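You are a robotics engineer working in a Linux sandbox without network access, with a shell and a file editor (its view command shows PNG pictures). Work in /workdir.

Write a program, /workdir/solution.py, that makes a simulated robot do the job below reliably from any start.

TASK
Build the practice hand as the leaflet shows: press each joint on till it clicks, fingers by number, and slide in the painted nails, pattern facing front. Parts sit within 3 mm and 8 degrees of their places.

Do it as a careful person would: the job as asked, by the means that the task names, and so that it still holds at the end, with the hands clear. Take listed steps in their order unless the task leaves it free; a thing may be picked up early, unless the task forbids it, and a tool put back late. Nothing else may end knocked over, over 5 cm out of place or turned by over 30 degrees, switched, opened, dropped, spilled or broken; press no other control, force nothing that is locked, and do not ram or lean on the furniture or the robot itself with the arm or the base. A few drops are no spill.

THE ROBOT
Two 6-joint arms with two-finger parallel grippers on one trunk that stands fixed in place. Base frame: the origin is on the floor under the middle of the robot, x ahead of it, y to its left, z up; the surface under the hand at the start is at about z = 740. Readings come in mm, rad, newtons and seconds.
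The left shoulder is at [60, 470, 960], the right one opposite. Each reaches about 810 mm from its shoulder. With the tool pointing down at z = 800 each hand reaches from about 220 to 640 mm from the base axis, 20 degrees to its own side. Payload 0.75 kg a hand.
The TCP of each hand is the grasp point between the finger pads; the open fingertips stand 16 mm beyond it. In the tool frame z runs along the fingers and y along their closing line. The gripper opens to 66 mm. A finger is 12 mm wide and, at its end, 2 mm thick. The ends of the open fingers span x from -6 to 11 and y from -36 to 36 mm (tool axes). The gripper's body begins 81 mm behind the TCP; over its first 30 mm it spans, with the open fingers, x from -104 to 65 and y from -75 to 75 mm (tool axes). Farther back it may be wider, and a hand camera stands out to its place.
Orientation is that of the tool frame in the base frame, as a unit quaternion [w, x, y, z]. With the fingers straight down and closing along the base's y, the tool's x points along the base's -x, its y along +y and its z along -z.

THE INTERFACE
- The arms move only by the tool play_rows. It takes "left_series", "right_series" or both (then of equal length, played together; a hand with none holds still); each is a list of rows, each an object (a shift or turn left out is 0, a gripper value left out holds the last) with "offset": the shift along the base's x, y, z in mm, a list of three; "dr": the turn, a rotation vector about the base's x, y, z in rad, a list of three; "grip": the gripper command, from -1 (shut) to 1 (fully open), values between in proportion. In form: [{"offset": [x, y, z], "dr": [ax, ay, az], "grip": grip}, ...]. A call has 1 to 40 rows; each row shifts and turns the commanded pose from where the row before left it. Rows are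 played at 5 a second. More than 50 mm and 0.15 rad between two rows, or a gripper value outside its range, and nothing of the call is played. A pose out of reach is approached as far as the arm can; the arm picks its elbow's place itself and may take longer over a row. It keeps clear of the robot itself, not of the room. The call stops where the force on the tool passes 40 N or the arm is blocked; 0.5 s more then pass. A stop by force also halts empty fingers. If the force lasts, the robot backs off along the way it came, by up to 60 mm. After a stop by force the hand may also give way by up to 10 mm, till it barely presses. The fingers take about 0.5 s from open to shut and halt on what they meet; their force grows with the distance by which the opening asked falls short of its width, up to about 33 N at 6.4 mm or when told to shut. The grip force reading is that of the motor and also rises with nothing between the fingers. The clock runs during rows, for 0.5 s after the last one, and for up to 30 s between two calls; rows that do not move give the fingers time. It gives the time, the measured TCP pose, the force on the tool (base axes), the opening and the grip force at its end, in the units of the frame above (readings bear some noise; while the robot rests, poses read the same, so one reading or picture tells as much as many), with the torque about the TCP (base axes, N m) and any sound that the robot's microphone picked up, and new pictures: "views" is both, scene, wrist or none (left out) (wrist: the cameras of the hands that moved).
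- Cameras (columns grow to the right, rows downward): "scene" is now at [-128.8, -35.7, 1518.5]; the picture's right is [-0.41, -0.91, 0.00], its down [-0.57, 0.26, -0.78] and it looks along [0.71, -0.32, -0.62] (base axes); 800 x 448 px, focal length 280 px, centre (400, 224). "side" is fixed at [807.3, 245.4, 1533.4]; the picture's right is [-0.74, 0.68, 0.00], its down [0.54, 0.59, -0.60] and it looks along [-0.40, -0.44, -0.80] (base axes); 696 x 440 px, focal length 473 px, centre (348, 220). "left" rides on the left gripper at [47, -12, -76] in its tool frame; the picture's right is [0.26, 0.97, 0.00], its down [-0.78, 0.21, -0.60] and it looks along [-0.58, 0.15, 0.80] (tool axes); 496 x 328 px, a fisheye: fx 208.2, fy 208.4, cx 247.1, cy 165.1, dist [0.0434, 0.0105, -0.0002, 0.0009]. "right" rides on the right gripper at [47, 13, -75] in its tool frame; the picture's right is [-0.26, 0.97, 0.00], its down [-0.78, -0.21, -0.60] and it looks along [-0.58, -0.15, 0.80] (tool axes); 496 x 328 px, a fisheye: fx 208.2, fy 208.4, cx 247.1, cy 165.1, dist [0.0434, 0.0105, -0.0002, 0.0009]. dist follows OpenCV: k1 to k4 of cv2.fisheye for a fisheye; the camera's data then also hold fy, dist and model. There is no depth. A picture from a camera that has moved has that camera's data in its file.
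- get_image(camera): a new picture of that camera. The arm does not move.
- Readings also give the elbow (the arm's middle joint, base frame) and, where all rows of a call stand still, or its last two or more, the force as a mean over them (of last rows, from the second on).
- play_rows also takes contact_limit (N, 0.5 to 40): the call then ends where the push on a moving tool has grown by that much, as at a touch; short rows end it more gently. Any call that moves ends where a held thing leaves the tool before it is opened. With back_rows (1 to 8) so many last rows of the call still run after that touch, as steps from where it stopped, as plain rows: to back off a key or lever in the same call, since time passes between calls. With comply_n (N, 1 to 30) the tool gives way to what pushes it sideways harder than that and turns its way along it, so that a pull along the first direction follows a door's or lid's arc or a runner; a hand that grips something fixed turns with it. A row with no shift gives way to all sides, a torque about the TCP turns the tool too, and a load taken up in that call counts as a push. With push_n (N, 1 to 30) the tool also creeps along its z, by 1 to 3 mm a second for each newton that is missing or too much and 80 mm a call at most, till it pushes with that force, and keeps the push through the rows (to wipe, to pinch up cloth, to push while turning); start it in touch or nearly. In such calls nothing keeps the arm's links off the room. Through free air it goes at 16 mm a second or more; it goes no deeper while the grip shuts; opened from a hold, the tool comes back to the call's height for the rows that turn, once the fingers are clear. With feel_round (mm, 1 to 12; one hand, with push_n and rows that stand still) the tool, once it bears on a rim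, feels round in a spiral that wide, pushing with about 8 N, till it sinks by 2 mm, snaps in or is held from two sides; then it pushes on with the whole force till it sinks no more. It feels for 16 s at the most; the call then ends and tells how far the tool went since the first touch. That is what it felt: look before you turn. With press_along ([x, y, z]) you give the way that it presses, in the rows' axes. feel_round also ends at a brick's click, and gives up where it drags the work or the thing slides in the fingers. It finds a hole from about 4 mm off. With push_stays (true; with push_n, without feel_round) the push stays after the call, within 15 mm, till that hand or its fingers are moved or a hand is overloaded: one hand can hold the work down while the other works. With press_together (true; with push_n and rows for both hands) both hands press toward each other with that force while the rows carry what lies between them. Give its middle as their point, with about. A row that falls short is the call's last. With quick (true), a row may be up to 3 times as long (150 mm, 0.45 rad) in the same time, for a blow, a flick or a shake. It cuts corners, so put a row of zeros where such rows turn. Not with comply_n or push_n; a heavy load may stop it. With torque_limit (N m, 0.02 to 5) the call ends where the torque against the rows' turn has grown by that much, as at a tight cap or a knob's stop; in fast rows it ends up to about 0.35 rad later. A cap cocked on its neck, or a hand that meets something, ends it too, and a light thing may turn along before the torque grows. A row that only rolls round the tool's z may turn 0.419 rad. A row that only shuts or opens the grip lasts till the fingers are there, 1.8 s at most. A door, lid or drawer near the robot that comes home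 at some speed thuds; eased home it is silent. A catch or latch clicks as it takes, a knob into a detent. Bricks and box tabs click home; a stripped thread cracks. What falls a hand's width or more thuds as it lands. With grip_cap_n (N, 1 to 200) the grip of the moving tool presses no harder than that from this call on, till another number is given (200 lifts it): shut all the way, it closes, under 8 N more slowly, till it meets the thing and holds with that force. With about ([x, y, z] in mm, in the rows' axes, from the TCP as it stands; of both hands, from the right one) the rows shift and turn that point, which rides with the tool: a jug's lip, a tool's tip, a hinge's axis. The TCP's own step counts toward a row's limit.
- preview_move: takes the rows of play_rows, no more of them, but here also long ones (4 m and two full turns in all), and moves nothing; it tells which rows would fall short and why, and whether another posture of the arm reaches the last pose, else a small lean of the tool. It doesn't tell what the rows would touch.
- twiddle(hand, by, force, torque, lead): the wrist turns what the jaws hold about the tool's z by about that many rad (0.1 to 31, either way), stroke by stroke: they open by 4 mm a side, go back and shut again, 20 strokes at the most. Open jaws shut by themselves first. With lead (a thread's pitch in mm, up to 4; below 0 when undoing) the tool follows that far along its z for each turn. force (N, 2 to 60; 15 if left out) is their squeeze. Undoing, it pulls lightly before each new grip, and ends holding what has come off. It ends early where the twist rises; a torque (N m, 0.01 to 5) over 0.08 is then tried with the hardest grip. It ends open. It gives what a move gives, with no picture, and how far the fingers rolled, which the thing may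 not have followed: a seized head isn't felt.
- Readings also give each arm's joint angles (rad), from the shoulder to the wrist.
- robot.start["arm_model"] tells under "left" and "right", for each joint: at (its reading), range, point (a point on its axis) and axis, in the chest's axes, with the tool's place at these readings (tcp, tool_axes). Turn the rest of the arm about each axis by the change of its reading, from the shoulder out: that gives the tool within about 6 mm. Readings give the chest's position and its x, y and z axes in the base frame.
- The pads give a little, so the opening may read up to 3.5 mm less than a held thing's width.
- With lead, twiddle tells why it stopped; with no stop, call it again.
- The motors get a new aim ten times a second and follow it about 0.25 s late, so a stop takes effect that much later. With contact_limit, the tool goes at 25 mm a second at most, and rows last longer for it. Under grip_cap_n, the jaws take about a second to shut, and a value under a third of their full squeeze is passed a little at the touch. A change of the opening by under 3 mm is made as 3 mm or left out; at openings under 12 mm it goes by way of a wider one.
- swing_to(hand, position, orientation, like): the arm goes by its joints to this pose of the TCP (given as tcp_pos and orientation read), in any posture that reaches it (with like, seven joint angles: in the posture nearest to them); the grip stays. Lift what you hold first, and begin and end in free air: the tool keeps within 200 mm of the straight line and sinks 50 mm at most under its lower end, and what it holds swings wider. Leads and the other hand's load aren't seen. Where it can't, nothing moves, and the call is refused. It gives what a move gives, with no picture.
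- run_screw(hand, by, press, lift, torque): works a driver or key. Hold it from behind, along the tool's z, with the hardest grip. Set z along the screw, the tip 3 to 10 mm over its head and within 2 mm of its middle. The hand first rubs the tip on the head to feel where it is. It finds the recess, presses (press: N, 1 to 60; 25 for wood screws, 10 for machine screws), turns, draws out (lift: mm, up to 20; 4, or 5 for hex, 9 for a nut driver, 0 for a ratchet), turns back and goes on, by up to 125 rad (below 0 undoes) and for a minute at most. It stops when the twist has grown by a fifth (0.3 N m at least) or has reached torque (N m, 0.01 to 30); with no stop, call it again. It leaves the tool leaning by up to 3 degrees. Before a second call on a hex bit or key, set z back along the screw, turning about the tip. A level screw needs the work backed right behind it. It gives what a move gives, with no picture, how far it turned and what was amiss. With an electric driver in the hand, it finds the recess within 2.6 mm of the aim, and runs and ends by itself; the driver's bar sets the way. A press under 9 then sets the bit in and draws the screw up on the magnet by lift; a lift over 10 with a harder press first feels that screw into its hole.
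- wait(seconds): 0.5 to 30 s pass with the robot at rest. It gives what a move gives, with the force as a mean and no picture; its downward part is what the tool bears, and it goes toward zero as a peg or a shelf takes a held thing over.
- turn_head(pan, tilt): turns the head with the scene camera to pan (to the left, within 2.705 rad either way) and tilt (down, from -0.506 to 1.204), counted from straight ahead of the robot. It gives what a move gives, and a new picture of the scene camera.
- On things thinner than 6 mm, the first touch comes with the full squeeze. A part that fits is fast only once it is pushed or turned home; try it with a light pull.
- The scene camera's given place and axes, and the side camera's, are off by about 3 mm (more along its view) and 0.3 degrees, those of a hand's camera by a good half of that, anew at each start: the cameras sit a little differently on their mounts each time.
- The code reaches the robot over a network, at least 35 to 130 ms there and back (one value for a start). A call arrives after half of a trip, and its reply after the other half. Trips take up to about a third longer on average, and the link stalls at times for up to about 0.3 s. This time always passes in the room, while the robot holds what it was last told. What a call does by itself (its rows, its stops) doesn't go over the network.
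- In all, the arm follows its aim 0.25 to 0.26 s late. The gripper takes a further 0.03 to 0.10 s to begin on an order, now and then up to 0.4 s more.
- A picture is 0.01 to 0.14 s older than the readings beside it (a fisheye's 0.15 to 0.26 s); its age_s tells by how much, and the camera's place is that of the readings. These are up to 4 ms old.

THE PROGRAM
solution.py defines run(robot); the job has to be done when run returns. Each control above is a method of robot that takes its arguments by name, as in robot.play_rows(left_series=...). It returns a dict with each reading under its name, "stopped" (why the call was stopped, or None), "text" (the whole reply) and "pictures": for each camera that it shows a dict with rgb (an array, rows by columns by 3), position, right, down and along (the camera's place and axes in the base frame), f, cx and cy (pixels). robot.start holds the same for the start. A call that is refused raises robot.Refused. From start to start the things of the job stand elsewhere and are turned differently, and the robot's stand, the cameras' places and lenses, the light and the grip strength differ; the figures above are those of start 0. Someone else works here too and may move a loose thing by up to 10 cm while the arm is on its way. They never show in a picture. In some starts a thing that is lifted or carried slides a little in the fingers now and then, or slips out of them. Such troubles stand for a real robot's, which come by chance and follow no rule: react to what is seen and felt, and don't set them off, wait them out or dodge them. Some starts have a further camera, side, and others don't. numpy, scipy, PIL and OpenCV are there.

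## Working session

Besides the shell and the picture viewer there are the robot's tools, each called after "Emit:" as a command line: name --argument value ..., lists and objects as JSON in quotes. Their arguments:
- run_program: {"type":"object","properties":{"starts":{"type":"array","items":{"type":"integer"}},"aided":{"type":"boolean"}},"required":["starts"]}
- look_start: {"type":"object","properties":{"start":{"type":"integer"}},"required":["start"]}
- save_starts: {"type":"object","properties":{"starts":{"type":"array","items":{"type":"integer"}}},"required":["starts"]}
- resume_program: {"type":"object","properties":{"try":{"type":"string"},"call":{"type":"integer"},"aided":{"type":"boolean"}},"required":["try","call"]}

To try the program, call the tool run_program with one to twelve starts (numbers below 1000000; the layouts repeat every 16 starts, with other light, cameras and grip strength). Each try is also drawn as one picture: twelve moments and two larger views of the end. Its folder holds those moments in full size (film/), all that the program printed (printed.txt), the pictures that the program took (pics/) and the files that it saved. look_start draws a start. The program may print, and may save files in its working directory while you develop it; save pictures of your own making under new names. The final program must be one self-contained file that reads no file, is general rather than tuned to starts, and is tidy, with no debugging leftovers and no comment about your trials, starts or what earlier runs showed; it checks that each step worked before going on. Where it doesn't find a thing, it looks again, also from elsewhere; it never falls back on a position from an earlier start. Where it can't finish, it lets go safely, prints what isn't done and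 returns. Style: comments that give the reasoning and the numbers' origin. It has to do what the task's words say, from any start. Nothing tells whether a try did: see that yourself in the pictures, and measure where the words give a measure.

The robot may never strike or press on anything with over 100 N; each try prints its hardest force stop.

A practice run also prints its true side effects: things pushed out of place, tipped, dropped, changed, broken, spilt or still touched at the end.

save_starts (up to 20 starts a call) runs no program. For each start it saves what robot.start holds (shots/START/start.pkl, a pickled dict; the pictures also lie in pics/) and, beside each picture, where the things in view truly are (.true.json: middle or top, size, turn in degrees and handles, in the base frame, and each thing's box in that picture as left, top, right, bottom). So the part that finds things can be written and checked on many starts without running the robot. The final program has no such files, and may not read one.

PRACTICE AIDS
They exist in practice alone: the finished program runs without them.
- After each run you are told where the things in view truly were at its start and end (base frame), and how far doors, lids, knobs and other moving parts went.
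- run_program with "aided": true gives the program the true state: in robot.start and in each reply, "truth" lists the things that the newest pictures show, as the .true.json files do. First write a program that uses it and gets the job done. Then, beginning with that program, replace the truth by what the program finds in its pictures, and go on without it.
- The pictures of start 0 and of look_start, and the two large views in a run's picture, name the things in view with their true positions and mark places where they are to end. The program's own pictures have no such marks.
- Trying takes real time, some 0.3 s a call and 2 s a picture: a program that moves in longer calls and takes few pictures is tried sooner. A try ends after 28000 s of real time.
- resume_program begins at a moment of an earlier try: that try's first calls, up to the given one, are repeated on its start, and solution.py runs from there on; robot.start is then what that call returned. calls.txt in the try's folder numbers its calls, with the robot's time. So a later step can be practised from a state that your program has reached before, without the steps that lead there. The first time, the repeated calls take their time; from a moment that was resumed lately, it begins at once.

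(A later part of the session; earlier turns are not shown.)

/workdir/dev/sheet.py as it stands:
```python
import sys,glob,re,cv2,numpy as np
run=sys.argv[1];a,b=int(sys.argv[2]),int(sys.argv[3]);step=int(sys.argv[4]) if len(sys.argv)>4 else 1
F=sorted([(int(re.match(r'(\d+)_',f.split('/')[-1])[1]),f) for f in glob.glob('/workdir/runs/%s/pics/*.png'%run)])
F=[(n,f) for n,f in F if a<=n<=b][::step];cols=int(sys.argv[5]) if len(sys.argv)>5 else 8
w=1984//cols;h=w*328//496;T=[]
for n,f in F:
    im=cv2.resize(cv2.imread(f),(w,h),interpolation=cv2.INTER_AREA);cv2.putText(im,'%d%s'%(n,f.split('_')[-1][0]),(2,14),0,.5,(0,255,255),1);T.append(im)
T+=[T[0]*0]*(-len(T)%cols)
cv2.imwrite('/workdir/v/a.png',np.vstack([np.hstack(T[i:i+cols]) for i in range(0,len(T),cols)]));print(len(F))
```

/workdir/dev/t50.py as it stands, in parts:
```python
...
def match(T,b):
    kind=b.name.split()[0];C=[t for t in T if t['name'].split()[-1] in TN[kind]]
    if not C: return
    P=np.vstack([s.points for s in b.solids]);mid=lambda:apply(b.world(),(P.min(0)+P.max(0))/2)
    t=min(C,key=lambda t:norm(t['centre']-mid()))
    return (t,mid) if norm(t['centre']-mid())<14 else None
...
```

Emit:
run_program --starts '[118,119,120,121,122,123]' --aided false

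```text
start 118: the program ran to its end; ended at 2648 s after 1369 calls; force stops 0; side effects: none; picture: runs/076_start118/film.png
truly, at the start (base frame, mm): wrist cuff middle [476.0, 83.0, 759.0], turned 138.0 degrees; painted nail middle [605.0, -238.0, 769.0], turned -90.0 degrees; painted nail middle [605.0, -318.0, 769.0], turned -90.0 degrees; painted nail middle [605.0, -198.0, 769.0], turned -90.0 degrees; painted nail middle [605.0, -158.0, 769.0], turned -90.0 degrees; painted nail middle [605.0, -278.0, 769.0], turned -90.0 degrees; practice palm middle [588.0, 138.0, 795.0], turned -90.0 degrees; practice thumb middle [398.0, -291.0, 748.0], turned -13.0 degrees; practice fingertip middle [629.0, -181.0, 757.0], turned -15.0 degrees; practice finger middle [475.0, -158.0, 774.0], turned -90.0 degrees; practice fingertip middle [459.0, -47.0, 757.0], turned 97.0 degrees; practice finger middle [475.0, -318.0, 779.0], turned -90.0 degrees; practice fingertip middle [518.0, -130.0, 757.0], turned 180.0 degrees; practice finger middle [475.0, -198.0, 776.0], turned -90.0 degrees; practice fingertip middle [636.0, -271.0, 757.0], turned -141.0 degrees; practice finger middle [475.0, -238.0, 770.0], turned -90.0 degrees
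truly, at the end (base frame, mm): wrist cuff middle [541.0, -46.0, 777.0], turned -93.0 degrees; painted nail middle [539.0, 27.0, 902.0], turned -90.0 degrees; painted nail middle [538.0, -8.0, 951.0], turned -92.0 degrees; painted nail middle [537.0, -33.0, 960.0], turned -93.0 degrees; painted nail middle [537.0, -58.0, 955.0], turned -93.0 degrees; painted nail middle [535.0, -84.0, 942.0], turned -94.0 degrees; practice palm middle [541.0, -30.0, 835.0], turned -92.0 degrees; practice thumb middle [543.0, 27.0, 859.0], turned -90.0 degrees; practice fingertip middle [543.0, 27.0, 887.0], turned -90.0 degrees; practice finger middle [542.0, -8.0, 900.0], turned -91.0 degrees; practice fingertip middle [542.0, -8.0, 936.0], turned -92.0 degrees; practice finger middle [541.0, -33.0, 904.0], turned -92.0 degrees; practice fingertip middle [541.0, -33.0, 945.0], turned -93.0 degrees; practice finger middle [540.0, -58.0, 902.0], turned -92.0 degrees; practice fingertip middle [540.0, -58.0, 940.0], turned -93.0 degrees; practice finger middle [540.0, -84.0, 895.0], turned -94.0 degrees
Trouble: the cuff is not where it was
Trouble: the tip did not go home
The hand is built.

start 119: the program ran to its end; ended at 2477 s after 1294 calls; force stops 0; side effects: none; picture: runs/076_start119/film.png
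truly, at the start (base frame, mm): wrist cuff middle [462.0, 126.0, 759.0], turned 112.0 degrees; painted nail middle [605.0, -238.0, 769.0], turned -90.0 degrees; painted nail middle [605.0, -318.0, 769.0], turned -90.0 degrees; painted nail middle [605.0, -198.0, 769.0], turned -90.0 degrees; painted nail middle [605.0, -158.0, 769.0], turned -90.0 degrees; painted nail middle [605.0, -278.0, 769.0], turned -90.0 degrees; practice palm middle [588.0, 138.0, 795.0], turned -90.0 degrees; practice thumb middle [424.0, -317.0, 751.0], turned -132.0 degrees; practice fingertip middle [638.0, -193.0, 757.0], turned 164.0 degrees; practice finger middle [475.0, -158.0, 774.0], turned -90.0 degrees; practice fingertip middle [518.0, -237.0, 757.0], turned 42.0 degrees; practice finger middle [475.0, -318.0, 779.0], turned -90.0 degrees; practice fingertip middle [458.0, -105.0, 757.0], turned -143.0 degrees; practice finger middle [475.0, -198.0, 776.0], turned -90.0 degrees; practice fingertip middle [575.0, -327.0, 757.0], turned -40.0 degrees; practice finger middle [475.0, -238.0, 770.0], turned -90.0 degrees
truly, at the end (base frame, mm): wrist cuff middle [545.0, -48.0, 777.0], turned -89.0 degrees; painted nail middle [540.0, 24.0, 901.0], turned -85.0 degrees; painted nail middle [540.0, -10.0, 951.0], turned -86.0 degrees; painted nail middle [541.0, -36.0, 960.0], turned -88.0 degrees; painted nail middle [540.0, -61.0, 955.0], turned -90.0 degrees; painted nail middle [542.0, -87.0, 942.0], turned -90.0 degrees; practice palm middle [545.0, -33.0, 835.0], turned -89.0 degrees; practice thumb middle [543.0, 25.0, 859.0], turned -87.0 degrees; practice fingertip middle [543.0, 25.0, 887.0], turned -85.0 degrees; practice finger middle [544.0, -10.0, 900.0], turned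 -88.0 degrees; practice fingertip middle [544.0, -10.0, 936.0], turned -88.0 degrees; practice finger middle [545.0, -36.0, 904.0], turned -89.0 degrees; practice fingertip middle [545.0, -36.0, 945.0], turned -88.0 degrees; practice finger middle [545.0, -61.0, 902.0], turned -89.0 degrees; practice fingertip middle [545.0, -61.0, 940.0], turned -90.0 degrees; practice finger middle [546.0, -86.0, 895.0], turned -90.0 degrees
Trouble: the jaws missed the tip
Trouble: the right hand was stopped: out of reach
The hand is built.

start 120: the program ran to its end; ended at 2231 s after 1153 calls; force stops 0; side effects: none; picture: runs/076_start120/film.png
truly, at the start (base frame, mm): wrist cuff middle [485.0, 155.0, 759.0], turned 166.0 degrees; painted nail middle [605.0, -238.0, 769.0], turned -90.0 degrees; painted nail middle [605.0, -318.0, 769.0], turned -90.0 degrees; painted nail middle [605.0, -198.0, 769.0], turned -90.0 degrees; painted nail middle [605.0, -158.0, 769.0], turned -90.0 degrees; painted nail middle [605.0, -278.0, 769.0], turned -90.0 degrees; practice palm middle [588.0, 138.0, 795.0], turned -90.0 degrees; practice thumb middle [458.0, -363.0, 748.0], turned 130.0 degrees; practice fingertip middle [581.0, -202.0, 757.0], turned 1.0 degrees; practice finger middle [475.0, -158.0, 774.0], turned -90.0 degrees; practice fingertip middle [560.0, -162.0, 757.0], turned 41.0 degrees; practice finger middle [475.0, -318.0, 779.0], turned -90.0 degrees; practice fingertip middle [518.0, 50.0, 757.0], turned 162.0 degrees; practice finger middle [475.0, -198.0, 776.0], turned -90.0 degrees; practice fingertip middle [688.0, -198.0, 749.0], turned -179.0 degrees; practice finger middle [475.0, -238.0, 770.0], turned -90.0 degrees
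truly, at the end (base frame, mm): wrist cuff middle [541.0, -49.0, 777.0], turned -93.0 degrees; painted nail middle [541.0, 25.0, 902.0], turned -94.0 degrees; painted nail middle [539.0, -11.0, 951.0], turned -93.0 degrees; painted nail middle [538.0, -36.0, 960.0], turned -95.0 degrees; painted nail middle [537.0, -60.0, 955.0], turned -94.0 degrees; painted nail middle [535.0, -87.0, 942.0], turned -94.0 degrees; practice palm middle [542.0, -33.0, 835.0], turned -93.0 degrees; practice thumb middle [545.0, 24.0, 859.0], turned -92.0 degrees; practice fingertip middle [545.0, 24.0, 887.0], turned -94.0 degrees; practice finger middle [543.0, -11.0, 900.0], turned -93.0 degrees; practice fingertip middle [543.0, -11.0, 936.0], turned -93.0 degrees; practice finger middle [542.0, -36.0, 904.0], turned -93.0 degrees; practice fingertip middle [542.0, -36.0, 945.0], turned -95.0 degrees; practice finger middle [540.0, -61.0, 902.0], turned -93.0 degrees; practice fingertip middle [540.0, -61.0, 940.0], turned -95.0 degrees; practice finger middle [539.0, -87.0, 895.0], turned -94.0 degrees
Trouble: the tip is not where it was
The hand is built.

start 121: the program ran to its end; ended at 2165 s after 1142 calls; force stops 0; side effects: none; picture: runs/076_start121/film.png
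truly, at the start (base frame, mm): wrist cuff middle [488.0, 122.0, 759.0], turned -90.0 degrees; painted nail middle [605.0, -238.0, 769.0], turned -90.0 degrees; painted nail middle [605.0, -318.0, 769.0], turned -90.0 degrees; painted nail middle [605.0, -198.0, 769.0], turned -90.0 degrees; painted nail middle [605.0, -158.0, 769.0], turned -90.0 degrees; painted nail middle [605.0, -278.0, 769.0], turned -90.0 degrees; practice palm middle [588.0, 138.0, 795.0], turned -90.0 degrees; practice thumb middle [407.0, -312.0, 748.0], turned 5.0 degrees; practice fingertip middle [583.0, 41.0, 757.0], turned 43.0 degrees; practice finger middle [475.0, -158.0, 774.0], turned -90.0 degrees; practice fingertip middle [559.0, -176.0, 757.0], turned -170.0 degrees; practice finger middle [475.0, -318.0, 779.0], turned -90.0 degrees; practice fingertip middle [538.0, -238.0, 766.0], turned -90.0 degrees; practice finger middle [475.0, -198.0, 776.0], turned -90.0 degrees; practice fingertip middle [504.0, -388.0, 749.0], turned 74.0 degrees; practice finger middle [475.0, -238.0, 770.0], turned -90.0 degrees
truly, at the end (base frame, mm): wrist cuff middle [542.0, -48.0, 777.0], turned -89.0 degrees; painted nail middle [537.0, 25.0, 902.0], turned -93.0 degrees; painted nail middle [537.0, -10.0, 951.0], turned -95.0 degrees; painted nail middle [536.0, -36.0, 960.0], turned -91.0 degrees; painted nail middle [538.0, -60.0, 955.0], turned -93.0 degrees; painted nail middle [538.0, -86.0, 942.0], turned -90.0 degrees; practice palm middle [542.0, -32.0, 835.0], turned -90.0 degrees; practice thumb middle [541.0, 26.0, 859.0], turned -89.0 degrees; practice fingertip middle [541.0, 26.0, 887.0], turned -90.0 degrees; practice finger middle [542.0, -9.0, 900.0], turned -90.0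 degrees; practice fingertip middle [541.0, -9.0, 936.0], turned -90.0 degrees; practice finger middle [542.0, -35.0, 904.0], turned -89.0 degrees; practice fingertip middle [542.0, -35.0, 945.0], turned -91.0 degrees; practice finger middle [542.0, -60.0, 902.0], turned -90.0 degrees; practice fingertip middle [542.0, -60.0, 940.0], turned -93.0 degrees; practice finger middle [542.0, -85.0, 895.0], turned -90.0 degrees
The hand is built.

start 122: the program ran to its end; ended at 2366 s after 1223 calls; force stops 0; side effects: none; picture: runs/076_start122/film.png
truly, at the start (base frame, mm): wrist cuff middle [482.0, 153.0, 759.0], turned -77.0 degrees; painted nail middle [605.0, -238.0, 769.0], turned -90.0 degrees; painted nail middle [605.0, -318.0, 769.0], turned -90.0 degrees; painted nail middle [605.0, -198.0, 769.0], turned -90.0 degrees; painted nail middle [605.0, -158.0, 769.0], turned -90.0 degrees; painted nail middle [605.0, -278.0, 769.0], turned -90.0 degrees; practice palm middle [588.0, 138.0, 795.0], turned -90.0 degrees; practice thumb middle [447.0, -274.0, 756.0], turned -79.0 degrees; practice fingertip middle [524.0, 87.0, 757.0], turned 36.0 degrees; practice finger middle [490.0, -145.0, 756.0], turned -10.0 degrees; practice fingertip middle [574.0, -212.0, 757.0], turned -170.0 degrees; practice finger middle [475.0, -318.0, 779.0], turned -90.0 degrees; practice fingertip middle [521.0, -240.0, 757.0], turned -179.0 degrees; practice finger middle [475.0, -198.0, 776.0], turned -90.0 degrees; practice fingertip middle [704.0, -343.0, 749.0], turned 162.0 degrees; practice finger middle [475.0, -238.0, 770.0], turned -90.0 degrees
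truly, at the end (base frame, mm): wrist cuff middle [545.0, -47.0, 777.0], turned -91.0 degrees; painted nail middle [543.0, 25.0, 902.0], turned -90.0 degrees; painted nail middle [543.0, -9.0, 951.0], turned -93.0 degrees; painted nail middle [542.0, -34.0, 960.0], turned -99.0 degrees; painted nail middle [541.0, -60.0, 955.0], turned -93.0 degrees; painted nail middle [539.0, -85.0, 942.0], turned -93.0 degrees; practice palm middle [546.0, -32.0, 835.0], turned -92.0 degrees; practice thumb middle [548.0, 26.0, 859.0], turned -91.0 degrees; practice fingertip middle [548.0, 26.0, 887.0], turned -90.0 degrees; practice finger middle [547.0, -9.0, 900.0], turned -91.0 degrees; practice fingertip middle [547.0, -9.0, 936.0], turned -92.0 degrees; practice finger middle [546.0, -35.0, 904.0], turned -93.0 degrees; practice fingertip middle [546.0, -35.0, 945.0], turned -98.0 degrees; practice finger middle [545.0, -60.0, 902.0], turned -91.0 degrees; practice fingertip middle [545.0, -60.0, 940.0], turned -94.0 degrees; practice finger middle [544.0, -86.0, 895.0], turned -94.0 degrees
Trouble: the cuff is not where it was
The hand is built.

start 123: the program ran to its end; ended at 2491 s after 1262 calls; force stops 0; side effects: none; picture: runs/076_start123/film.png
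truly, at the start (base frame, mm): wrist cuff middle [479.0, 76.0, 759.0], turned -52.0 degrees; painted nail middle [605.0, -238.0, 769.0], turned -90.0 degrees; painted nail middle [605.0, -198.0, 769.0], turned -90.0 degrees; painted nail middle [605.0, -158.0, 769.0], turned -90.0 degrees; practice palm middle [588.0, 138.0, 795.0], turned -90.0 degrees; practice thumb middle [429.0, -290.0, 749.0], turned 178.0 degrees; practice fingertip middle [558.0, -173.0, 757.0], turned -139.0 degrees; practice finger middle [473.0, -143.0, 756.0], turned -116.0 degrees; practice fingertip middle [562.0, -257.0, 757.0], turned 33.0 degrees; practice finger middle [475.0, -318.0, 779.0], turned -90.0 degrees; practice fingertip middle [565.0, 48.0, 757.0], turned -12.0 degrees; practice finger middle [475.0, -198.0, 776.0], turned -90.0 degrees; practice fingertip middle [600.0, -378.0, 749.0], turned 92.0 degrees; practice finger middle [475.0, -238.0, 770.0], turned -90.0 degrees; practice fingertip middle [712.0, -267.0, 749.0], turned 118.0 degrees; practice stand middle [543.0, -48.0, 778.0], turned -90.0 degrees
truly, at the end (base frame, mm): wrist cuff middle [543.0, -47.0, 777.0], turned -87.0 degrees; painted nail middle [537.0, 26.0, 902.0], turned -88.0 degrees; painted nail middle [538.0, -10.0, 951.0], turned -89.0 degrees; painted nail middle [539.0, -35.0, 960.0], turned -88.0 degrees; painted nail middle [540.0, -61.0, 955.0], turned -88.0 degrees; painted nail middle [541.0, -86.0, 942.0], turned -88.0 degrees; practice palm middle [543.0, -31.0, 835.0], turned -88.0 degrees; practice thumb middle [541.0, 26.0, 859.0], turned -87.0 degrees; practice fingertip middle [541.0, 26.0, 887.0], turned -87.0 degrees; practice finger middle [542.0, -9.0, 900.0],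 turned -87.0 degrees; practice fingertip middle [542.0, -9.0, 936.0], turned -90.0 degrees; practice finger middle [543.0, -35.0, 904.0], turned -88.0 degrees; practice fingertip middle [543.0, -35.0, 945.0], turned -89.0 degrees; practice finger middle [544.0, -60.0, 902.0], turned -89.0 degrees; practice fingertip middle [544.0, -60.0, 940.0], turned -88.0 degrees; practice finger middle [545.0, -85.0, 895.0], turned -88.0 degrees
Trouble: the jaws were held up over the finger 2
Trouble: the finger 2 is not where it was
Trouble: the right hand was stopped: stopped in row 23 (right hand): the held thing left the tool; the commanded pose is now the measured one
The hand is built.
```

```bash
cd /workdir; cat > dev/ends.py <<'EOF'
import glob,cv2,numpy as np,re,sys
T=[]
for d in sorted(glob.glob(f'/workdir/runs/{sys.argv[1]}_start*')):
    F=sorted([(int(re.match(r'(\d+)_',f.split('/')[-1])[1]),f) for f in glob.glob(d+'/pics/*.png')])
    f=[f for n,f in F if 'left' in f][-1]
    im=cv2.imread(f)[::-1,::-1];im=cv2.resize(im[90:300,150:370],None,fx=2.6,fy=2.6,interpolation=cv2.INTER_CUBIC);im=(255*(im/255)**.75).astype(np.uint8)
    cv2.putText(im,d[-3:],(5,25),0,.9,(0,255,255),2);T.append(im)
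T+=[T[0]*0]*(-len(T)%3)
cv2.imwrite('/workdir/v/b.png',np.vstack([np.hstack(T[i:i+3]) for i in range(0,len(T),3)]))
EOF
python dev/ends.py 076; python dev/sheet.py 076_start123 170 620 1 10; grep -n -i "stop\|left the" runs/076_start123/calls.txt | head
```

```text
96
```

View /workdir/v/b.png

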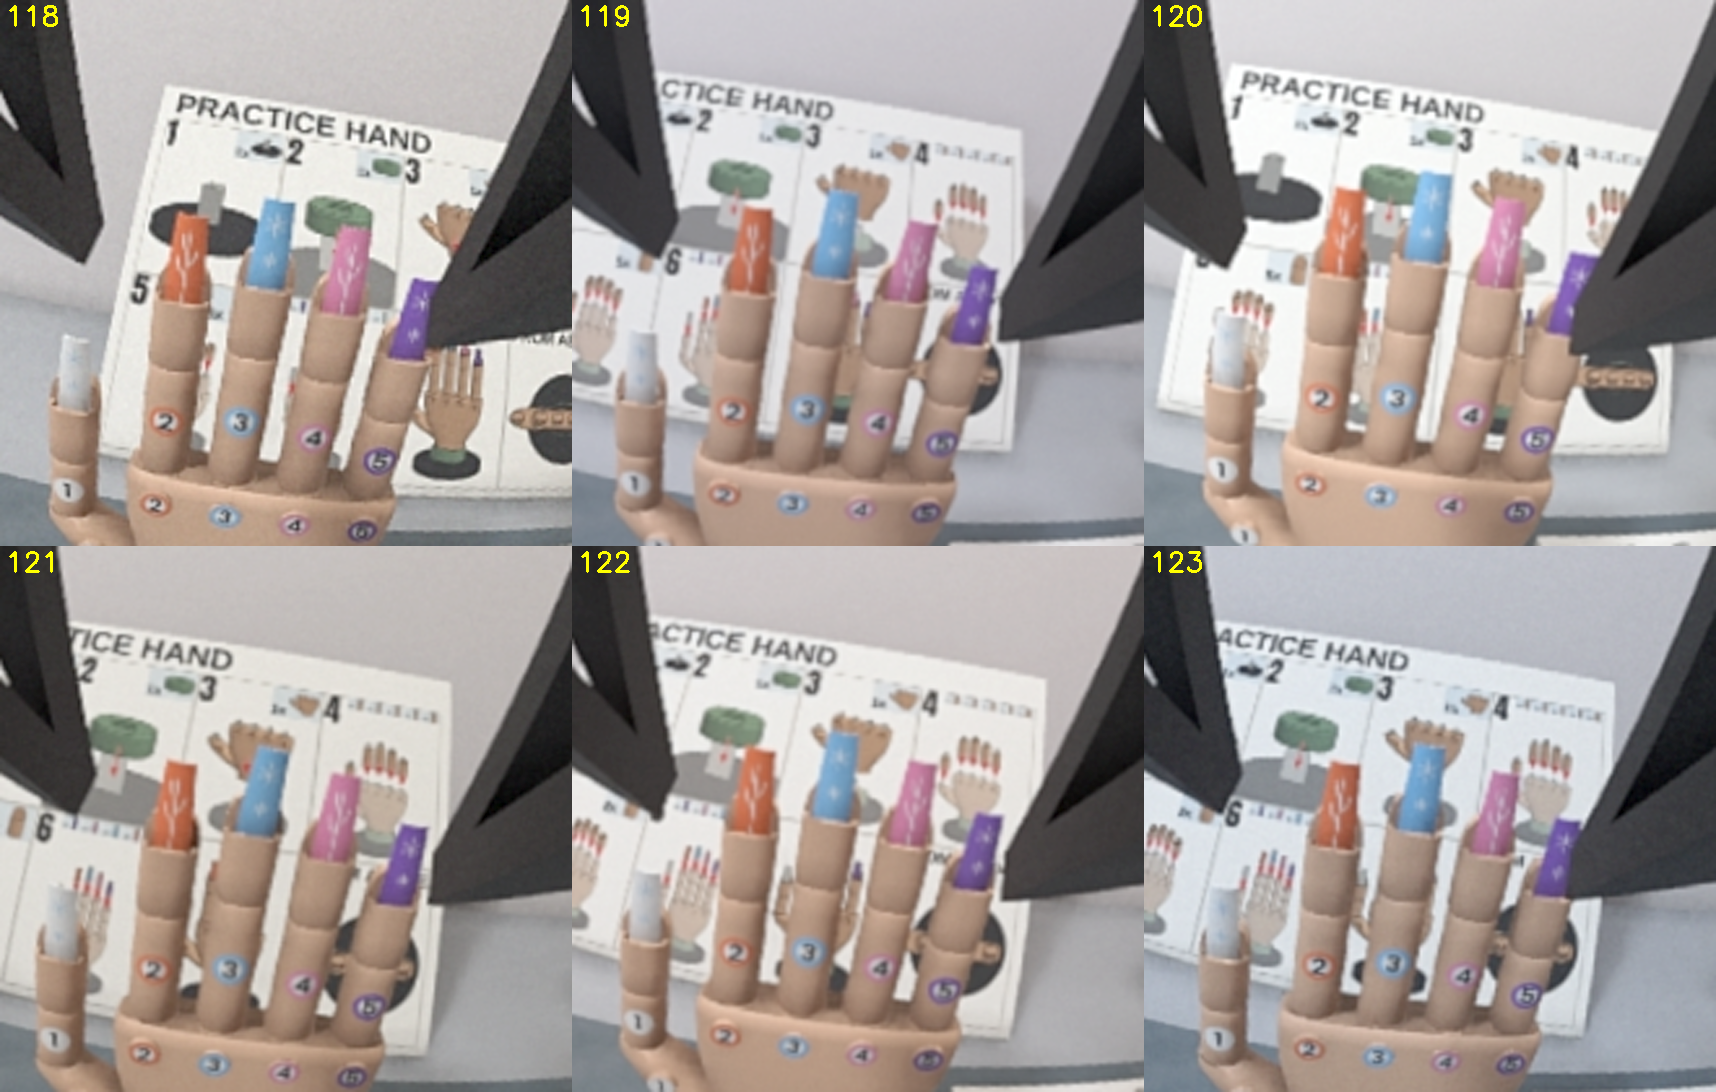

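View /workdir/v/a.png

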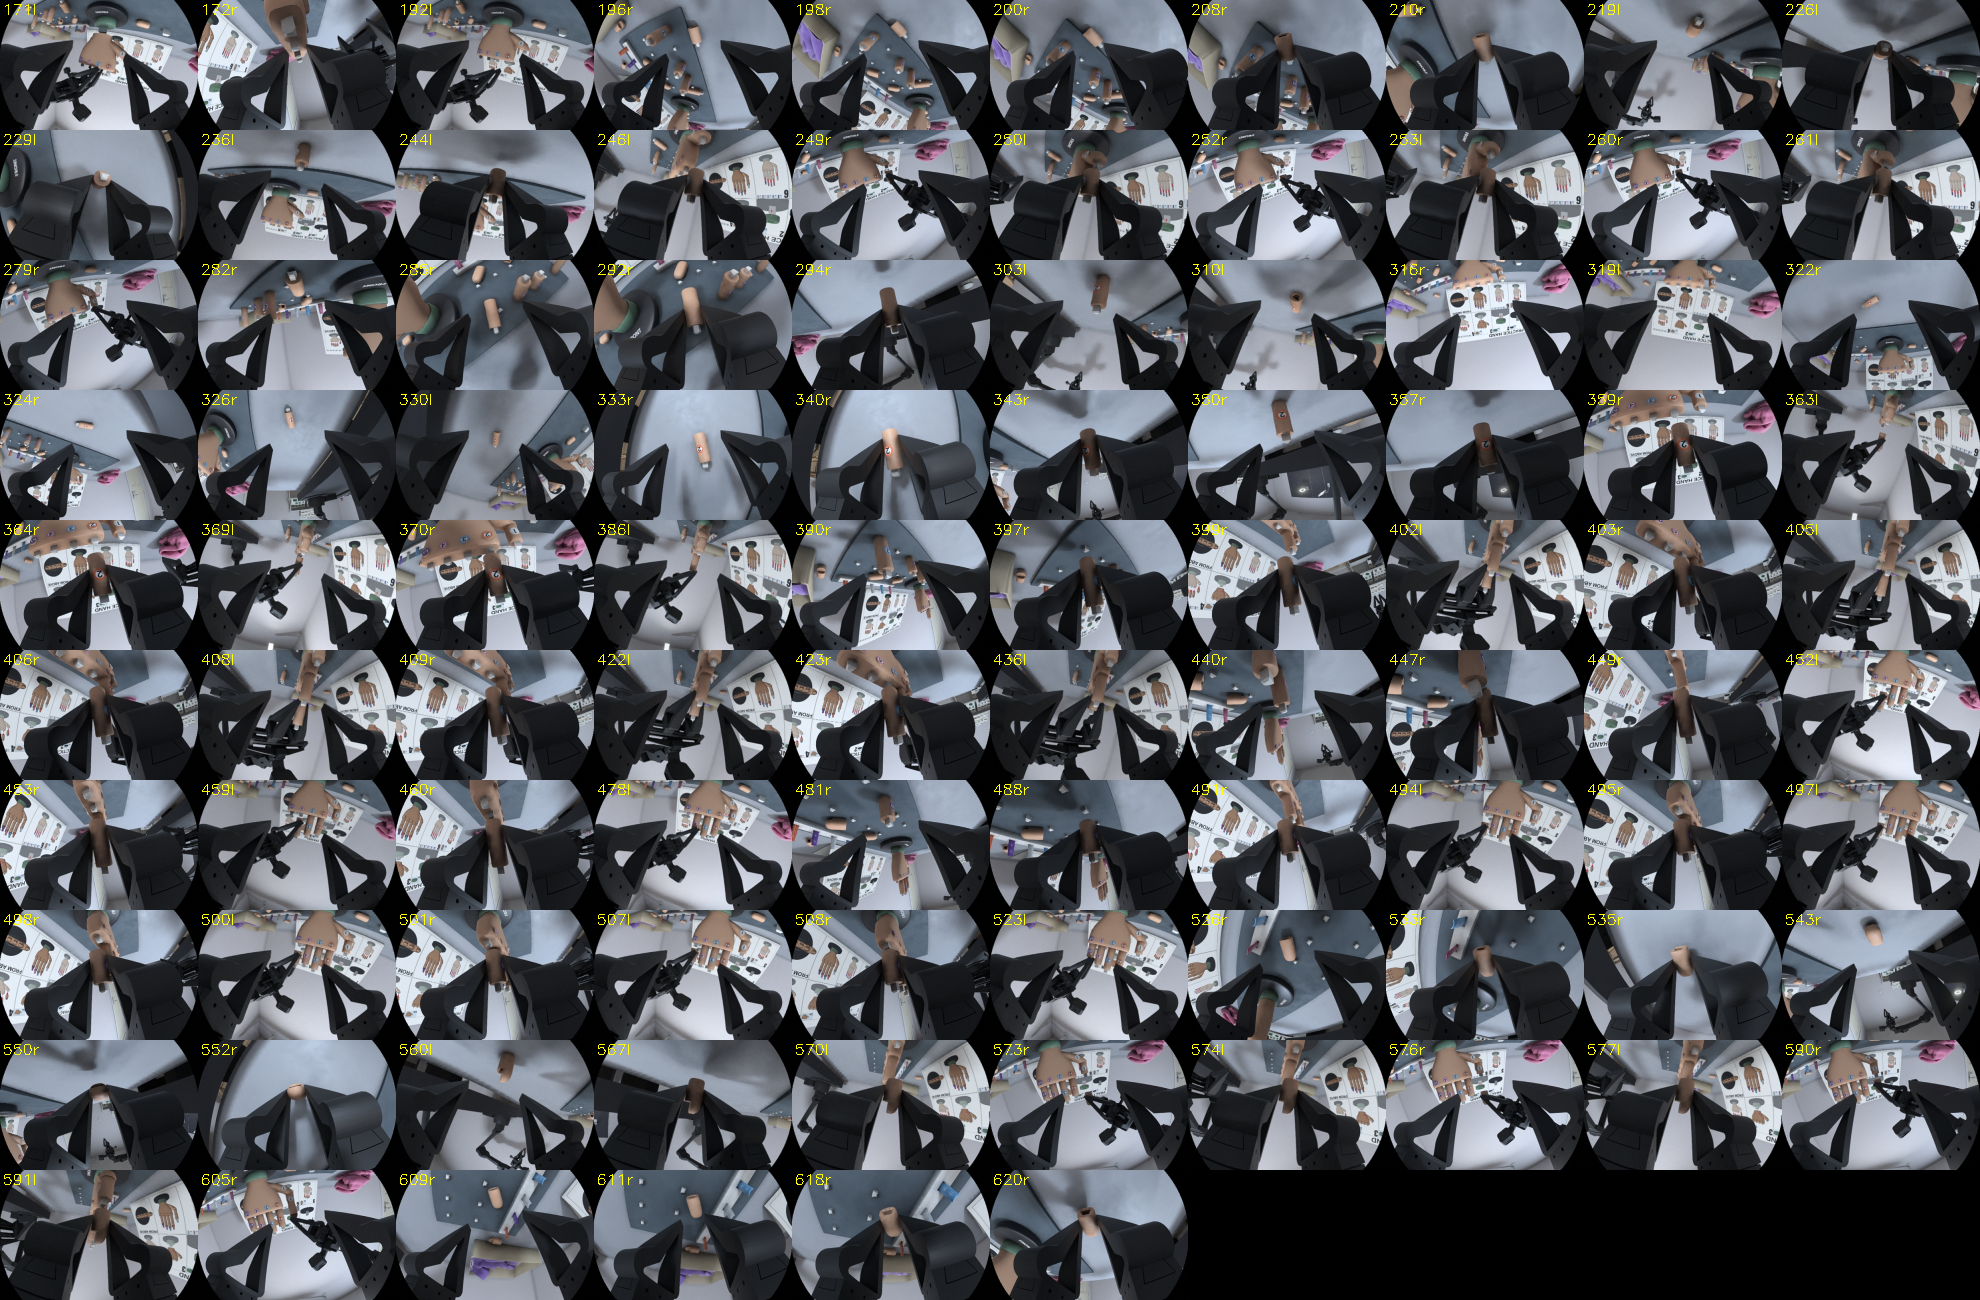

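Emit:
run_program --starts '[124,125,126,127,128,129]' --aided false

```text
start 124: the program ran to its end; ended at 2252 s after 1163 calls; force stops 0; side effects: none; picture: runs/077_start124/film.png
truly, at the start (base frame, mm): wrist cuff middle [512.0, 74.0, 759.0], turned -131.0 degrees; painted nail middle [605.0, -238.0, 769.0], turned -90.0 degrees; painted nail middle [605.0, -318.0, 769.0], turned -90.0 degrees; painted nail middle [605.0, -198.0, 769.0], turned -90.0 degrees; painted nail middle [605.0, -158.0, 769.0], turned -90.0 degrees; painted nail middle [605.0, -278.0, 769.0], turned -90.0 degrees; practice palm middle [588.0, 138.0, 795.0], turned -90.0 degrees; practice thumb middle [475.0, -293.0, 756.0], turned 84.0 degrees; practice fingertip middle [636.0, -182.0, 757.0], turned -111.0 degrees; practice finger middle [475.0, -158.0, 774.0], turned -90.0 degrees; practice fingertip middle [538.0, -198.0, 766.0], turned -90.0 degrees; practice finger middle [461.0, -338.0, 756.0], turned 89.0 degrees; practice fingertip middle [550.0, -231.0, 757.0], turned -128.0 degrees; practice finger middle [475.0, -198.0, 776.0], turned -90.0 degrees; practice fingertip middle [616.0, -347.0, 757.0], turned 96.0 degrees; practice finger middle [475.0, -238.0, 770.0], turned -90.0 degrees
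truly, at the end (base frame, mm): wrist cuff middle [544.0, -49.0, 777.0], turned -89.0 degrees; painted nail middle [538.0, 24.0, 901.0], turned -88.0 degrees; painted nail middle [538.0, -11.0, 951.0], turned -89.0 degrees; painted nail middle [539.0, -37.0, 960.0], turned -89.0 degrees; painted nail middle [541.0, -62.0, 954.0], turned -89.0 degrees; painted nail middle [541.0, -88.0, 942.0], turned -90.0 degrees; practice palm middle [543.0, -33.0, 835.0], turned -88.0 degrees; practice thumb middle [542.0, 24.0, 859.0], turned -89.0 degrees; practice fingertip middle [542.0, 24.0, 887.0], turned -88.0 degrees; practice finger middle [543.0, -11.0, 900.0], turned -87.0 degrees; practice fingertip middle [542.0, -11.0, 936.0], turned -92.0 degrees; practice finger middle [544.0, -36.0, 904.0], turned -89.0 degrees; practice fingertip middle [543.0, -36.0, 945.0], turned -90.0 degrees; practice finger middle [544.0, -62.0, 902.0], turned -89.0 degrees; practice fingertip middle [544.0, -62.0, 940.0], turned -89.0 degrees; practice finger middle [545.0, -87.0, 895.0], turned -90.0 degrees
The hand is built.

start 125: the program ran to its end; ended at 2611 s after 1355 calls; force stops 9, the hardest at 43 N; side effects: none; picture: runs/077_start125/film.png
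truly, at the start (base frame, mm): wrist cuff middle [485.0, 53.0, 759.0], turned 8.0 degrees; painted nail middle [605.0, -238.0, 769.0], turned -90.0 degrees; painted nail middle [605.0, -318.0, 769.0], turned -90.0 degrees; painted nail middle [605.0, -198.0, 769.0], turned -90.0 degrees; painted nail middle [605.0, -158.0, 769.0], turned -90.0 degrees; painted nail middle [605.0, -278.0, 769.0], turned -90.0 degrees; practice palm middle [588.0, 138.0, 795.0], turned -90.0 degrees; practice thumb middle [375.0, -262.0, 748.0], turned -107.0 degrees; practice fingertip middle [583.0, 43.0, 757.0], turned 178.0 degrees; practice finger middle [475.0, -158.0, 774.0], turned -90.0 degrees; practice fingertip middle [538.0, -198.0, 766.0], turned -90.0 degrees; practice finger middle [475.0, -318.0, 779.0], turned -90.0 degrees; practice fingertip middle [578.0, -193.0, 757.0], turned -6.0 degrees; practice finger middle [475.0, -198.0, 776.0], turned -90.0 degrees; practice fingertip middle [737.0, -288.0, 749.0], turned 59.0 degrees; practice finger middle [475.0, -238.0, 770.0], turned -90.0 degrees
truly, at the end (base frame, mm): wrist cuff middle [548.0, -52.0, 777.0], turned -86.0 degrees; painted nail middle [605.0, -318.0, 769.0], turned -90.0 degrees; painted nail middle [605.0, -278.0, 769.0], turned -90.0 degrees; practice palm middle [548.0, -37.0, 835.0], turned -87.0 degrees; practice thumb middle [545.0, 21.0, 859.0], turned -85.0 degrees; practice fingertip middle [551.0, -90.0, 927.0], turned -89.0 degrees; practice finger middle [547.0, -14.0, 900.0], turned -85.0 degrees; practice fingertip middle [538.0, -198.0, 766.0], turned -90.0 degrees; practice finger middle [548.0, -40.0, 904.0], turned -86.0 degrees; practice fingertip middle [396.0, 26.0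, 758.0], turned -89.0 degrees; practice finger middle [550.0, -65.0, 902.0], turned -87.0 degrees; practice fingertip middle [395.0, -58.0, 758.0], turned 164.0 degrees; practice finger middle [551.0, -90.0, 895.0], turned -88.0 degrees; practice fingertip middle [545.0, 21.0, 887.0], turned -84.0 degrees
Trouble: the tip has slid through the jaws
Trouble: the tip has slid through the jaws
Trouble: the tip did not go home
Trouble: the tip has slid through the jaws
Trouble: the tip did not go home
Trouble: the tip has slid through the jaws
Trouble: the tip did not go home
Trouble: the tip has slid through the jaws
Trouble: the tip did not go home
Trouble: the tip has slid through the jaws
Trouble: the right hand was stopped: stopped in row 4 (right hand): the held thing left the tool; the commanded pose is now the measured one
Trouble: the tip 5 could not be put on
Not done: tip 5, tip 2, tip 4, tip 3, nail 1, nail 2, nail 4, nail 3, nail 5

start 126: the program ran to its end; ended at 2418 s after 1206 calls; force stops 0; side effects: none; picture: runs/077_start126/film.png
truly, at the start (base frame, mm): wrist cuff middle [507.0, 111.0, 759.0], turned 70.0 degrees; painted nail middle [605.0, -238.0, 769.0], turned -90.0 degrees; painted nail middle [605.0, -198.0, 769.0], turned -90.0 degrees; painted nail middle [605.0, -158.0, 769.0], turned -90.0 degrees; painted nail middle [605.0, -278.0, 769.0], turned -90.0 degrees; practice palm middle [588.0, 138.0, 795.0], turned -90.0 degrees; practice thumb middle [394.0, -260.0, 748.0], turned 102.0 degrees; practice fingertip middle [541.0, -135.0, 757.0], turned -149.0 degrees; practice finger middle [486.0, -137.0, 756.0], turned -161.0 degrees; practice fingertip middle [580.0, -129.0, 757.0], turned 111.0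 degrees; practice finger middle [475.0, -318.0, 779.0], turned -90.0 degrees; practice fingertip middle [577.0, -201.0, 757.0], turned 21.0 degrees; practice finger middle [481.0, -183.0, 756.0], turned -112.0 degrees; practice fingertip middle [667.0, -162.0, 749.0], turned -174.0 degrees; practice finger middle [475.0, -238.0, 770.0], turned -90.0 degrees; practice fingertip middle [554.0, -341.0, 757.0], turned 44.0 degrees
truly, at the end (base frame, mm): wrist cuff middle [541.0, -47.0, 777.0], turned -90.0 degrees; painted nail middle [536.0, 25.0, 902.0], turned -89.0 degrees; painted nail middle [536.0, -9.0, 951.0], turned -93.0 degrees; painted nail middle [537.0, -34.0, 960.0], turned -90.0 degrees; painted nail middle [537.0, -60.0, 955.0], turned -91.0 degrees; painted nail middle [537.0, -86.0, 942.0], turned -89.0 degrees; practice palm middle [541.0, -31.0, 835.0], turned -89.0 degrees; practice thumb middle [540.0, 26.0, 859.0], turned -88.0 degrees; practice fingertip middle [540.0, 26.0, 887.0], turned -88.0 degrees; practice finger middle [540.0, -9.0, 900.0], turned -89.0 degrees; practice fingertip middle [540.0, -9.0, 936.0], turned -94.0 degrees; practice finger middle [541.0, -34.0, 904.0], turned -89.0 degrees; practice fingertip middle [541.0, -34.0, 945.0], turned -89.0 degrees; practice finger middle [541.0, -60.0, 902.0], turned -87.0 degrees; practice fingertip middle [541.0, -60.0, 940.0], turned -90.0 degrees; practice finger middle [541.0, -85.0, 895.0], turned -90.0 degrees
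Trouble: the cuff is not where it was
Trouble: the jaws were held up over the tip
Trouble: the tip is not where it was
The hand is built.

start 127: the program ran to its end; ended at 2469 s after 1234 calls; force stops 0; side effects: none; picture: runs/077_start127/film.png
truly, at the start (base frame, mm): wrist cuff middle [487.0, 151.0, 759.0], turned 82.0 degrees; painted nail middle [605.0, -238.0, 769.0], turned -90.0 degrees; painted nail middle [605.0, -318.0, 769.0], turned -90.0 degrees; painted nail middle [605.0, -198.0, 769.0], turned -90.0 degrees; painted nail middle [605.0, -158.0, 769.0], turned -90.0 degrees; painted nail middle [605.0, -278.0, 769.0], turned -90.0 degrees; practice palm middle [588.0, 138.0, 795.0], turned -90.0 degrees; practice thumb middle [420.0, -285.0, 748.0], turned 25.0 degrees; practice fingertip middle [512.0, -200.0, 757.0], turned 18.0 degrees; practice finger middle [461.0, -145.0, 756.0], turned -90.0 degrees; practice fingertip middle [546.0, -218.0, 757.0], turned -123.0 degrees; practice finger middle [475.0, -318.0, 779.0], turned -90.0 degrees; practice fingertip middle [462.0, -103.0, 757.0], turned -78.0 degrees; practice finger middle [475.0, -198.0, 776.0], turned -90.0 degrees; practice fingertip middle [727.0, -335.0, 749.0], turned 45.0 degrees; practice finger middle [475.0, -238.0, 770.0], turned -90.0 degrees
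truly, at the end (base frame, mm): wrist cuff middle [542.0, -48.0, 777.0], turned -90.0 degrees; painted nail middle [541.0, 25.0, 902.0], turned -89.0 degrees; painted nail middle [539.0, -9.0, 951.0], turned -93.0 degrees; painted nail middle [538.0, -35.0, 960.0], turned -90.0 degrees; painted nail middle [539.0, -61.0, 955.0], turned -90.0 degrees; painted nail middle [537.0, -86.0, 942.0], turned -92.0 degrees; practice palm middle [543.0, -32.0, 835.0], turned -91.0 degrees; practice thumb middle [544.0, 25.0, 859.0], turned -91.0 degrees; practice fingertip middle [544.0, 25.0, 887.0], turned -89.0 degrees; practice finger middle [543.0, -9.0, 900.0], turned -91.0 degrees; practice fingertip middle [543.0, -9.0, 936.0], turned -94.0 degrees; practice finger middle [543.0, -35.0, 904.0], turned -91.0 degrees; practice fingertip middle [543.0, -35.0, 945.0], turned -91.0 degrees; practice finger middle [542.0, -60.0, 902.0], turned -90.0 degrees; practice fingertip middle [543.0, -60.0, 940.0], turned -90.0 degrees; practice finger middle [542.0, -86.0, 895.0], turned -92.0 degrees
Trouble: the tip was in the jaws the wrong way
Trouble: the tip was in the jaws the wrong way
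The hand is built.

start 128: the program ran to its end; ended at 2245 s after 1105 calls; force stops 0; side effects: none; picture: runs/077_start128/film.png
truly, at the start (base frame, mm): wrist cuff middle [501.0, 26.0, 759.0], turned 29.0 degrees; painted nail middle [605.0, -288.0, 769.0], turned -90.0 degrees; painted nail middle [605.0, -368.0, 769.0], turned -90.0 degrees; painted nail middle [605.0, -248.0, 769.0], turned -90.0 degrees; painted nail middle [605.0, -208.0, 769.0], turned -90.0 degrees; painted nail middle [605.0, -328.0, 769.0], turned -90.0 degrees; practice palm middle [588.0, 88.0, 795.0], turned -90.0 degrees; practice thumb middle [471.0, -427.0, 748.0], turned 135.0 degrees; practice fingertip middle [525.0, -183.0, 757.0], turned 160.0 degrees; practice finger middle [475.0, -208.0, 774.0], turned -90.0 degrees; practice fingertip middle [525.0, -239.0, 757.0], turned -41.0 degrees; practice finger middle [475.0, -368.0, 779.0], turned -90.0 degrees; practice fingertip middle [538.0, -288.0, 766.0], turned -90.0 degrees; practice finger middle [475.0, -248.0, 776.0], turned -90.0 degrees; practice fingertip middle [548.0, -344.0, 757.0], turned -176.0 degrees; practice finger middle [475.0, -288.0, 770.0], turned -90.0 degrees
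truly, at the end (base frame, mm): wrist cuff middle [544.0, -98.0, 777.0], turned -91.0 degrees; painted nail middle [541.0, -25.0, 902.0], turned -97.0 degrees; painted nail middle [539.0, -61.0, 951.0], turned -90.0 degrees; painted nail middle [540.0, -85.0, 960.0], turned -94.0 degrees; painted nail middle [541.0, -112.0, 955.0], turned -91.0 degrees; painted nail middle [540.0, -136.0, 942.0], turned -92.0 degrees; practice palm middle [544.0, -82.0, 835.0], turned -90.0 degrees; practice thumb middle [544.0, -25.0, 859.0], turned -90.0 degrees; practice fingertip middle [544.0, -25.0, 887.0], turned -95.0 degrees; practice finger middle [544.0, -60.0, 900.0], turned -89.0 degrees; practice fingertip middle [544.0, -60.0, 936.0], turned -90.0 degrees; practice finger middle [544.0, -85.0, 904.0], turned -91.0 degrees; practice fingertip middle [544.0, -85.0, 945.0], turned -92.0 degrees; practice finger middle [544.0, -111.0, 902.0], turned -92.0 degrees; practice fingertip middle [545.0, -111.0, 940.0], turned -94.0 degrees; practice finger middle [544.0, -136.0, 895.0], turned -91.0 degrees
Trouble: the tip was in the jaws the wrong way
The hand is built.

start 129: the program ran to its end; ended at 3450 s after 1306 calls; force stops 0; side effects: none; picture: runs/077_start129/film.png
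truly, at the start (base frame, mm): wrist cuff middle [487.0, 82.0, 759.0], turned 69.0 degrees; painted nail middle [605.0, -238.0, 769.0], turned -90.0 degrees; painted nail middle [605.0, -318.0, 769.0], turned -90.0 degrees; painted nail middle [605.0, -198.0, 769.0], turned -90.0 degrees; painted nail middle [605.0, -158.0, 769.0], turned -90.0 degrees; painted nail middle [605.0, -278.0, 769.0], turned -90.0 degrees; practice palm middle [588.0, 138.0, 795.0], turned -90.0 degrees; practice thumb middle [401.0, -277.0, 748.0], turned 45.0 degrees; practice fingertip middle [563.0, -163.0, 757.0], turned -52.0 degrees; practice finger middle [475.0, -158.0, 774.0], turned -90.0 degrees; practice fingertip middle [566.0, -203.0, 757.0], turned 164.0 degrees; practice finger middle [475.0, -318.0, 779.0], turned -90.0 degrees; practice fingertip middle [518.0, -160.0, 757.0], turned -142.0 degrees; practice finger middle [475.0, -198.0, 776.0], turned -90.0 degrees; practice fingertip middle [488.0, -409.0, 749.0], turned 53.0 degrees; practice finger middle [475.0, -238.0, 770.0], turned -90.0 degrees
truly, at the end (base frame, mm): wrist cuff middle [542.0, -48.0, 777.0], turned -89.0 degrees; painted nail middle [604.0, -238.0, 769.0], turned -90.0 degrees; painted nail middle [604.0, -318.0, 769.0], turned -90.0 degrees; painted nail middle [604.0, -198.0, 769.0], turned -90.0 degrees; painted nail middle [605.0, -158.0, 769.0], turned -90.0 degrees; painted nail middle [604.0, -278.0, 769.0], turned -90.0 degrees; practice palm middle [542.0, -32.0, 835.0], turned -89.0 degrees; practice thumb middle [542.0, 25.0, 859.0], turned -89.0 degrees; practice fingertip middle [386.0, -57.0, 749.0], turned 0.0 degrees; practice finger middle [475.0, -158.0, 774.0],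 turned -90.0 degrees; practice fingertip middle [566.0, -203.0, 757.0], turned 164.0 degrees; practice finger middle [474.0, -318.0, 779.0], turned -90.0 degrees; practice fingertip middle [517.0, -160.0, 757.0], turned -142.0 degrees; practice finger middle [334.0, -62.0, 769.0], turned -3.0 degrees; practice fingertip middle [488.0, -409.0, 749.0], turned 53.0 degrees; practice finger middle [475.0, -238.0, 770.0], turned -90.0 degrees
Trouble: the finger 2 lies askew in the jaws
Trouble: the finger 2 is not where it was
Trouble: the finger 2 is not where it was
Trouble: the finger 2 was not found
Trouble: the finger 2 was not found
Trouble: the finger 2 was not found
Trouble: the finger 2 was not found
Trouble: the finger 2 was not found
Trouble: the finger 2 was not found
Trouble: the finger 2 was not found
Trouble: the finger 2 was not found
Trouble: the finger 2 was not found
Trouble: the finger 2 could not be put on
Not done: finger 2, finger 3, finger 4, finger 5, tip 1, tip 5, tip 2, tip 4, tip 3, nail 1, nail 2, nail 4, nail 3, nail 5
```

```bash
cd /workdir; cmp solution.py dev/final_4.py && echo same; python dev/ends.py 077; python dev/sheet.py 076_start123 620 1130 1 10
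```

```text
same
112
```

```bash
cd /workdir; cp v/a.png v/c.png; python dev/sheet.py 077_start129 0 420 1 12; cp v/a.png v/d.png; python dev/sheet.py 077_start125 600 1050 1 11; sed -n '139,260p' src/i_scout.py
```

```text
108
78
    def find_missing(self, sights):
        """Large parts first, as they may hide the others."""
        for sight in sights:
            self.check_loose(sight)
        for names in [('cuff',), ('palm',), ('finger', 'tip')] + [('nail %d' % n,) for n in COLOUR]:
            wanted = [part for part in self.missing if part.name.startswith(names)]
            if wanted and sights:
                fallen = wanted[0].kind == 'palm' and wanted[0].losses
                method = NailSearch if wanted[0].kind == 'nail' else PalmSearch if fallen else Search
                for part in method(sights, self.board, self.stand, self.parts, wanted[0].paint).find(wanted):
                    note('found', part.name, part.middle(), 'lying' * int(part.lying()))    # DEV
                    self.missing.remove(part)
                    self.parts.append(part)
                    if part.last_seen is not None and norm(part.middle() - part.last_seen) > 15:
                        part.shunned = []
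                    if part.kind == 'nail' and part.lying():
                        self.examine(part)
        self.lay_floor()

    def doubt_names(self):
        """A missing finger or tip may have been taken for another; so the lying ones are told apart anew."""
        if any(part.round for part in self.missing):
            for part in self.loose():
                if part.round and part.lying():
                    self.lose(part)

    def search(self):
        """Looks for the missing parts where they were last seen, then all over the board, then round it."""
        if any(part.round and part.losses % 3 == 2 for part in self.missing):    # it keeps going missing
            self.doubt_names()
        sights = self.face() if any(part.kind == 'nail' for part in self.missing) else []
        for place in [part.last_seen for part in self.missing if part.last_seen is not None]:
            sights += self.circle(place)
        self.find_missing(sights)
        for stops in (TOUR, OUTSKIRTS):
            if self.missing:
                sights += self.tour(stops)
                self.doubt_names()
                self.find_missing(sights)
        for part in self.missing:
            part.last_seen = None

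    def overlook(self):
        """Finds the board with the head's camera, once the hands are out of its way."""
        for arm in self.arms:
            self.park(arm)
        for pan, tilt in ((-0.1, 0.75), (-0.4, 0.65), (0.2, 0.85)):
            picture = self.robot.turn_head(pan=pan, tilt=tilt)['pictures']['scene']
            view = View(picture, Frame(camera_pose(picture)), [self.board, self.stand])
            if find_board(view, self.board, self.stand):
                self.overview = view
                return self.lay_floor()
        raise Trouble('the board was not found')

    def survey(self):
        """Finds the kit and the clutter with the cameras of the hands."""
        if not self.overview:
            self.overlook()
        sights = self.tour(TOUR)
        if min(len(arm.sightings) for arm in self.arms) < 4:
            raise Trouble("the hands' cameras don't make out the board")
        for sight in sights:    # the first pictures gain from what later ones showed of the stand
            Fit([sight], [self.board, self.stand], {sight.frame: spread(1.5, 0.5)}, (4, 3, 2))
        slots = dict(zip(nails_in_rack(sights, self.board), RACK_SLOTS))
        for nail in [part for part in self.missing if part.kind == 'nail']:
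            nail.pose = self.board.pose @ shift(*slots[nail.number])
            self.missing.remove(nail)
            self.parts.append(nail)
        self.find_missing(sights)
        if self.missing:
            sights += self.tour(OUTSKIRTS)
            self.doubt_names()
            self.find_missing(sights)
        sights.append(self.sight(self.overview, []))
        for stops in (None, FLANKS):    # the hands only go low once they know where they may
            sights += self.tour(stops) if stops else []
            self.clutter = clutter(sights, self.board, self.parts)
            self.lay_floor()
```

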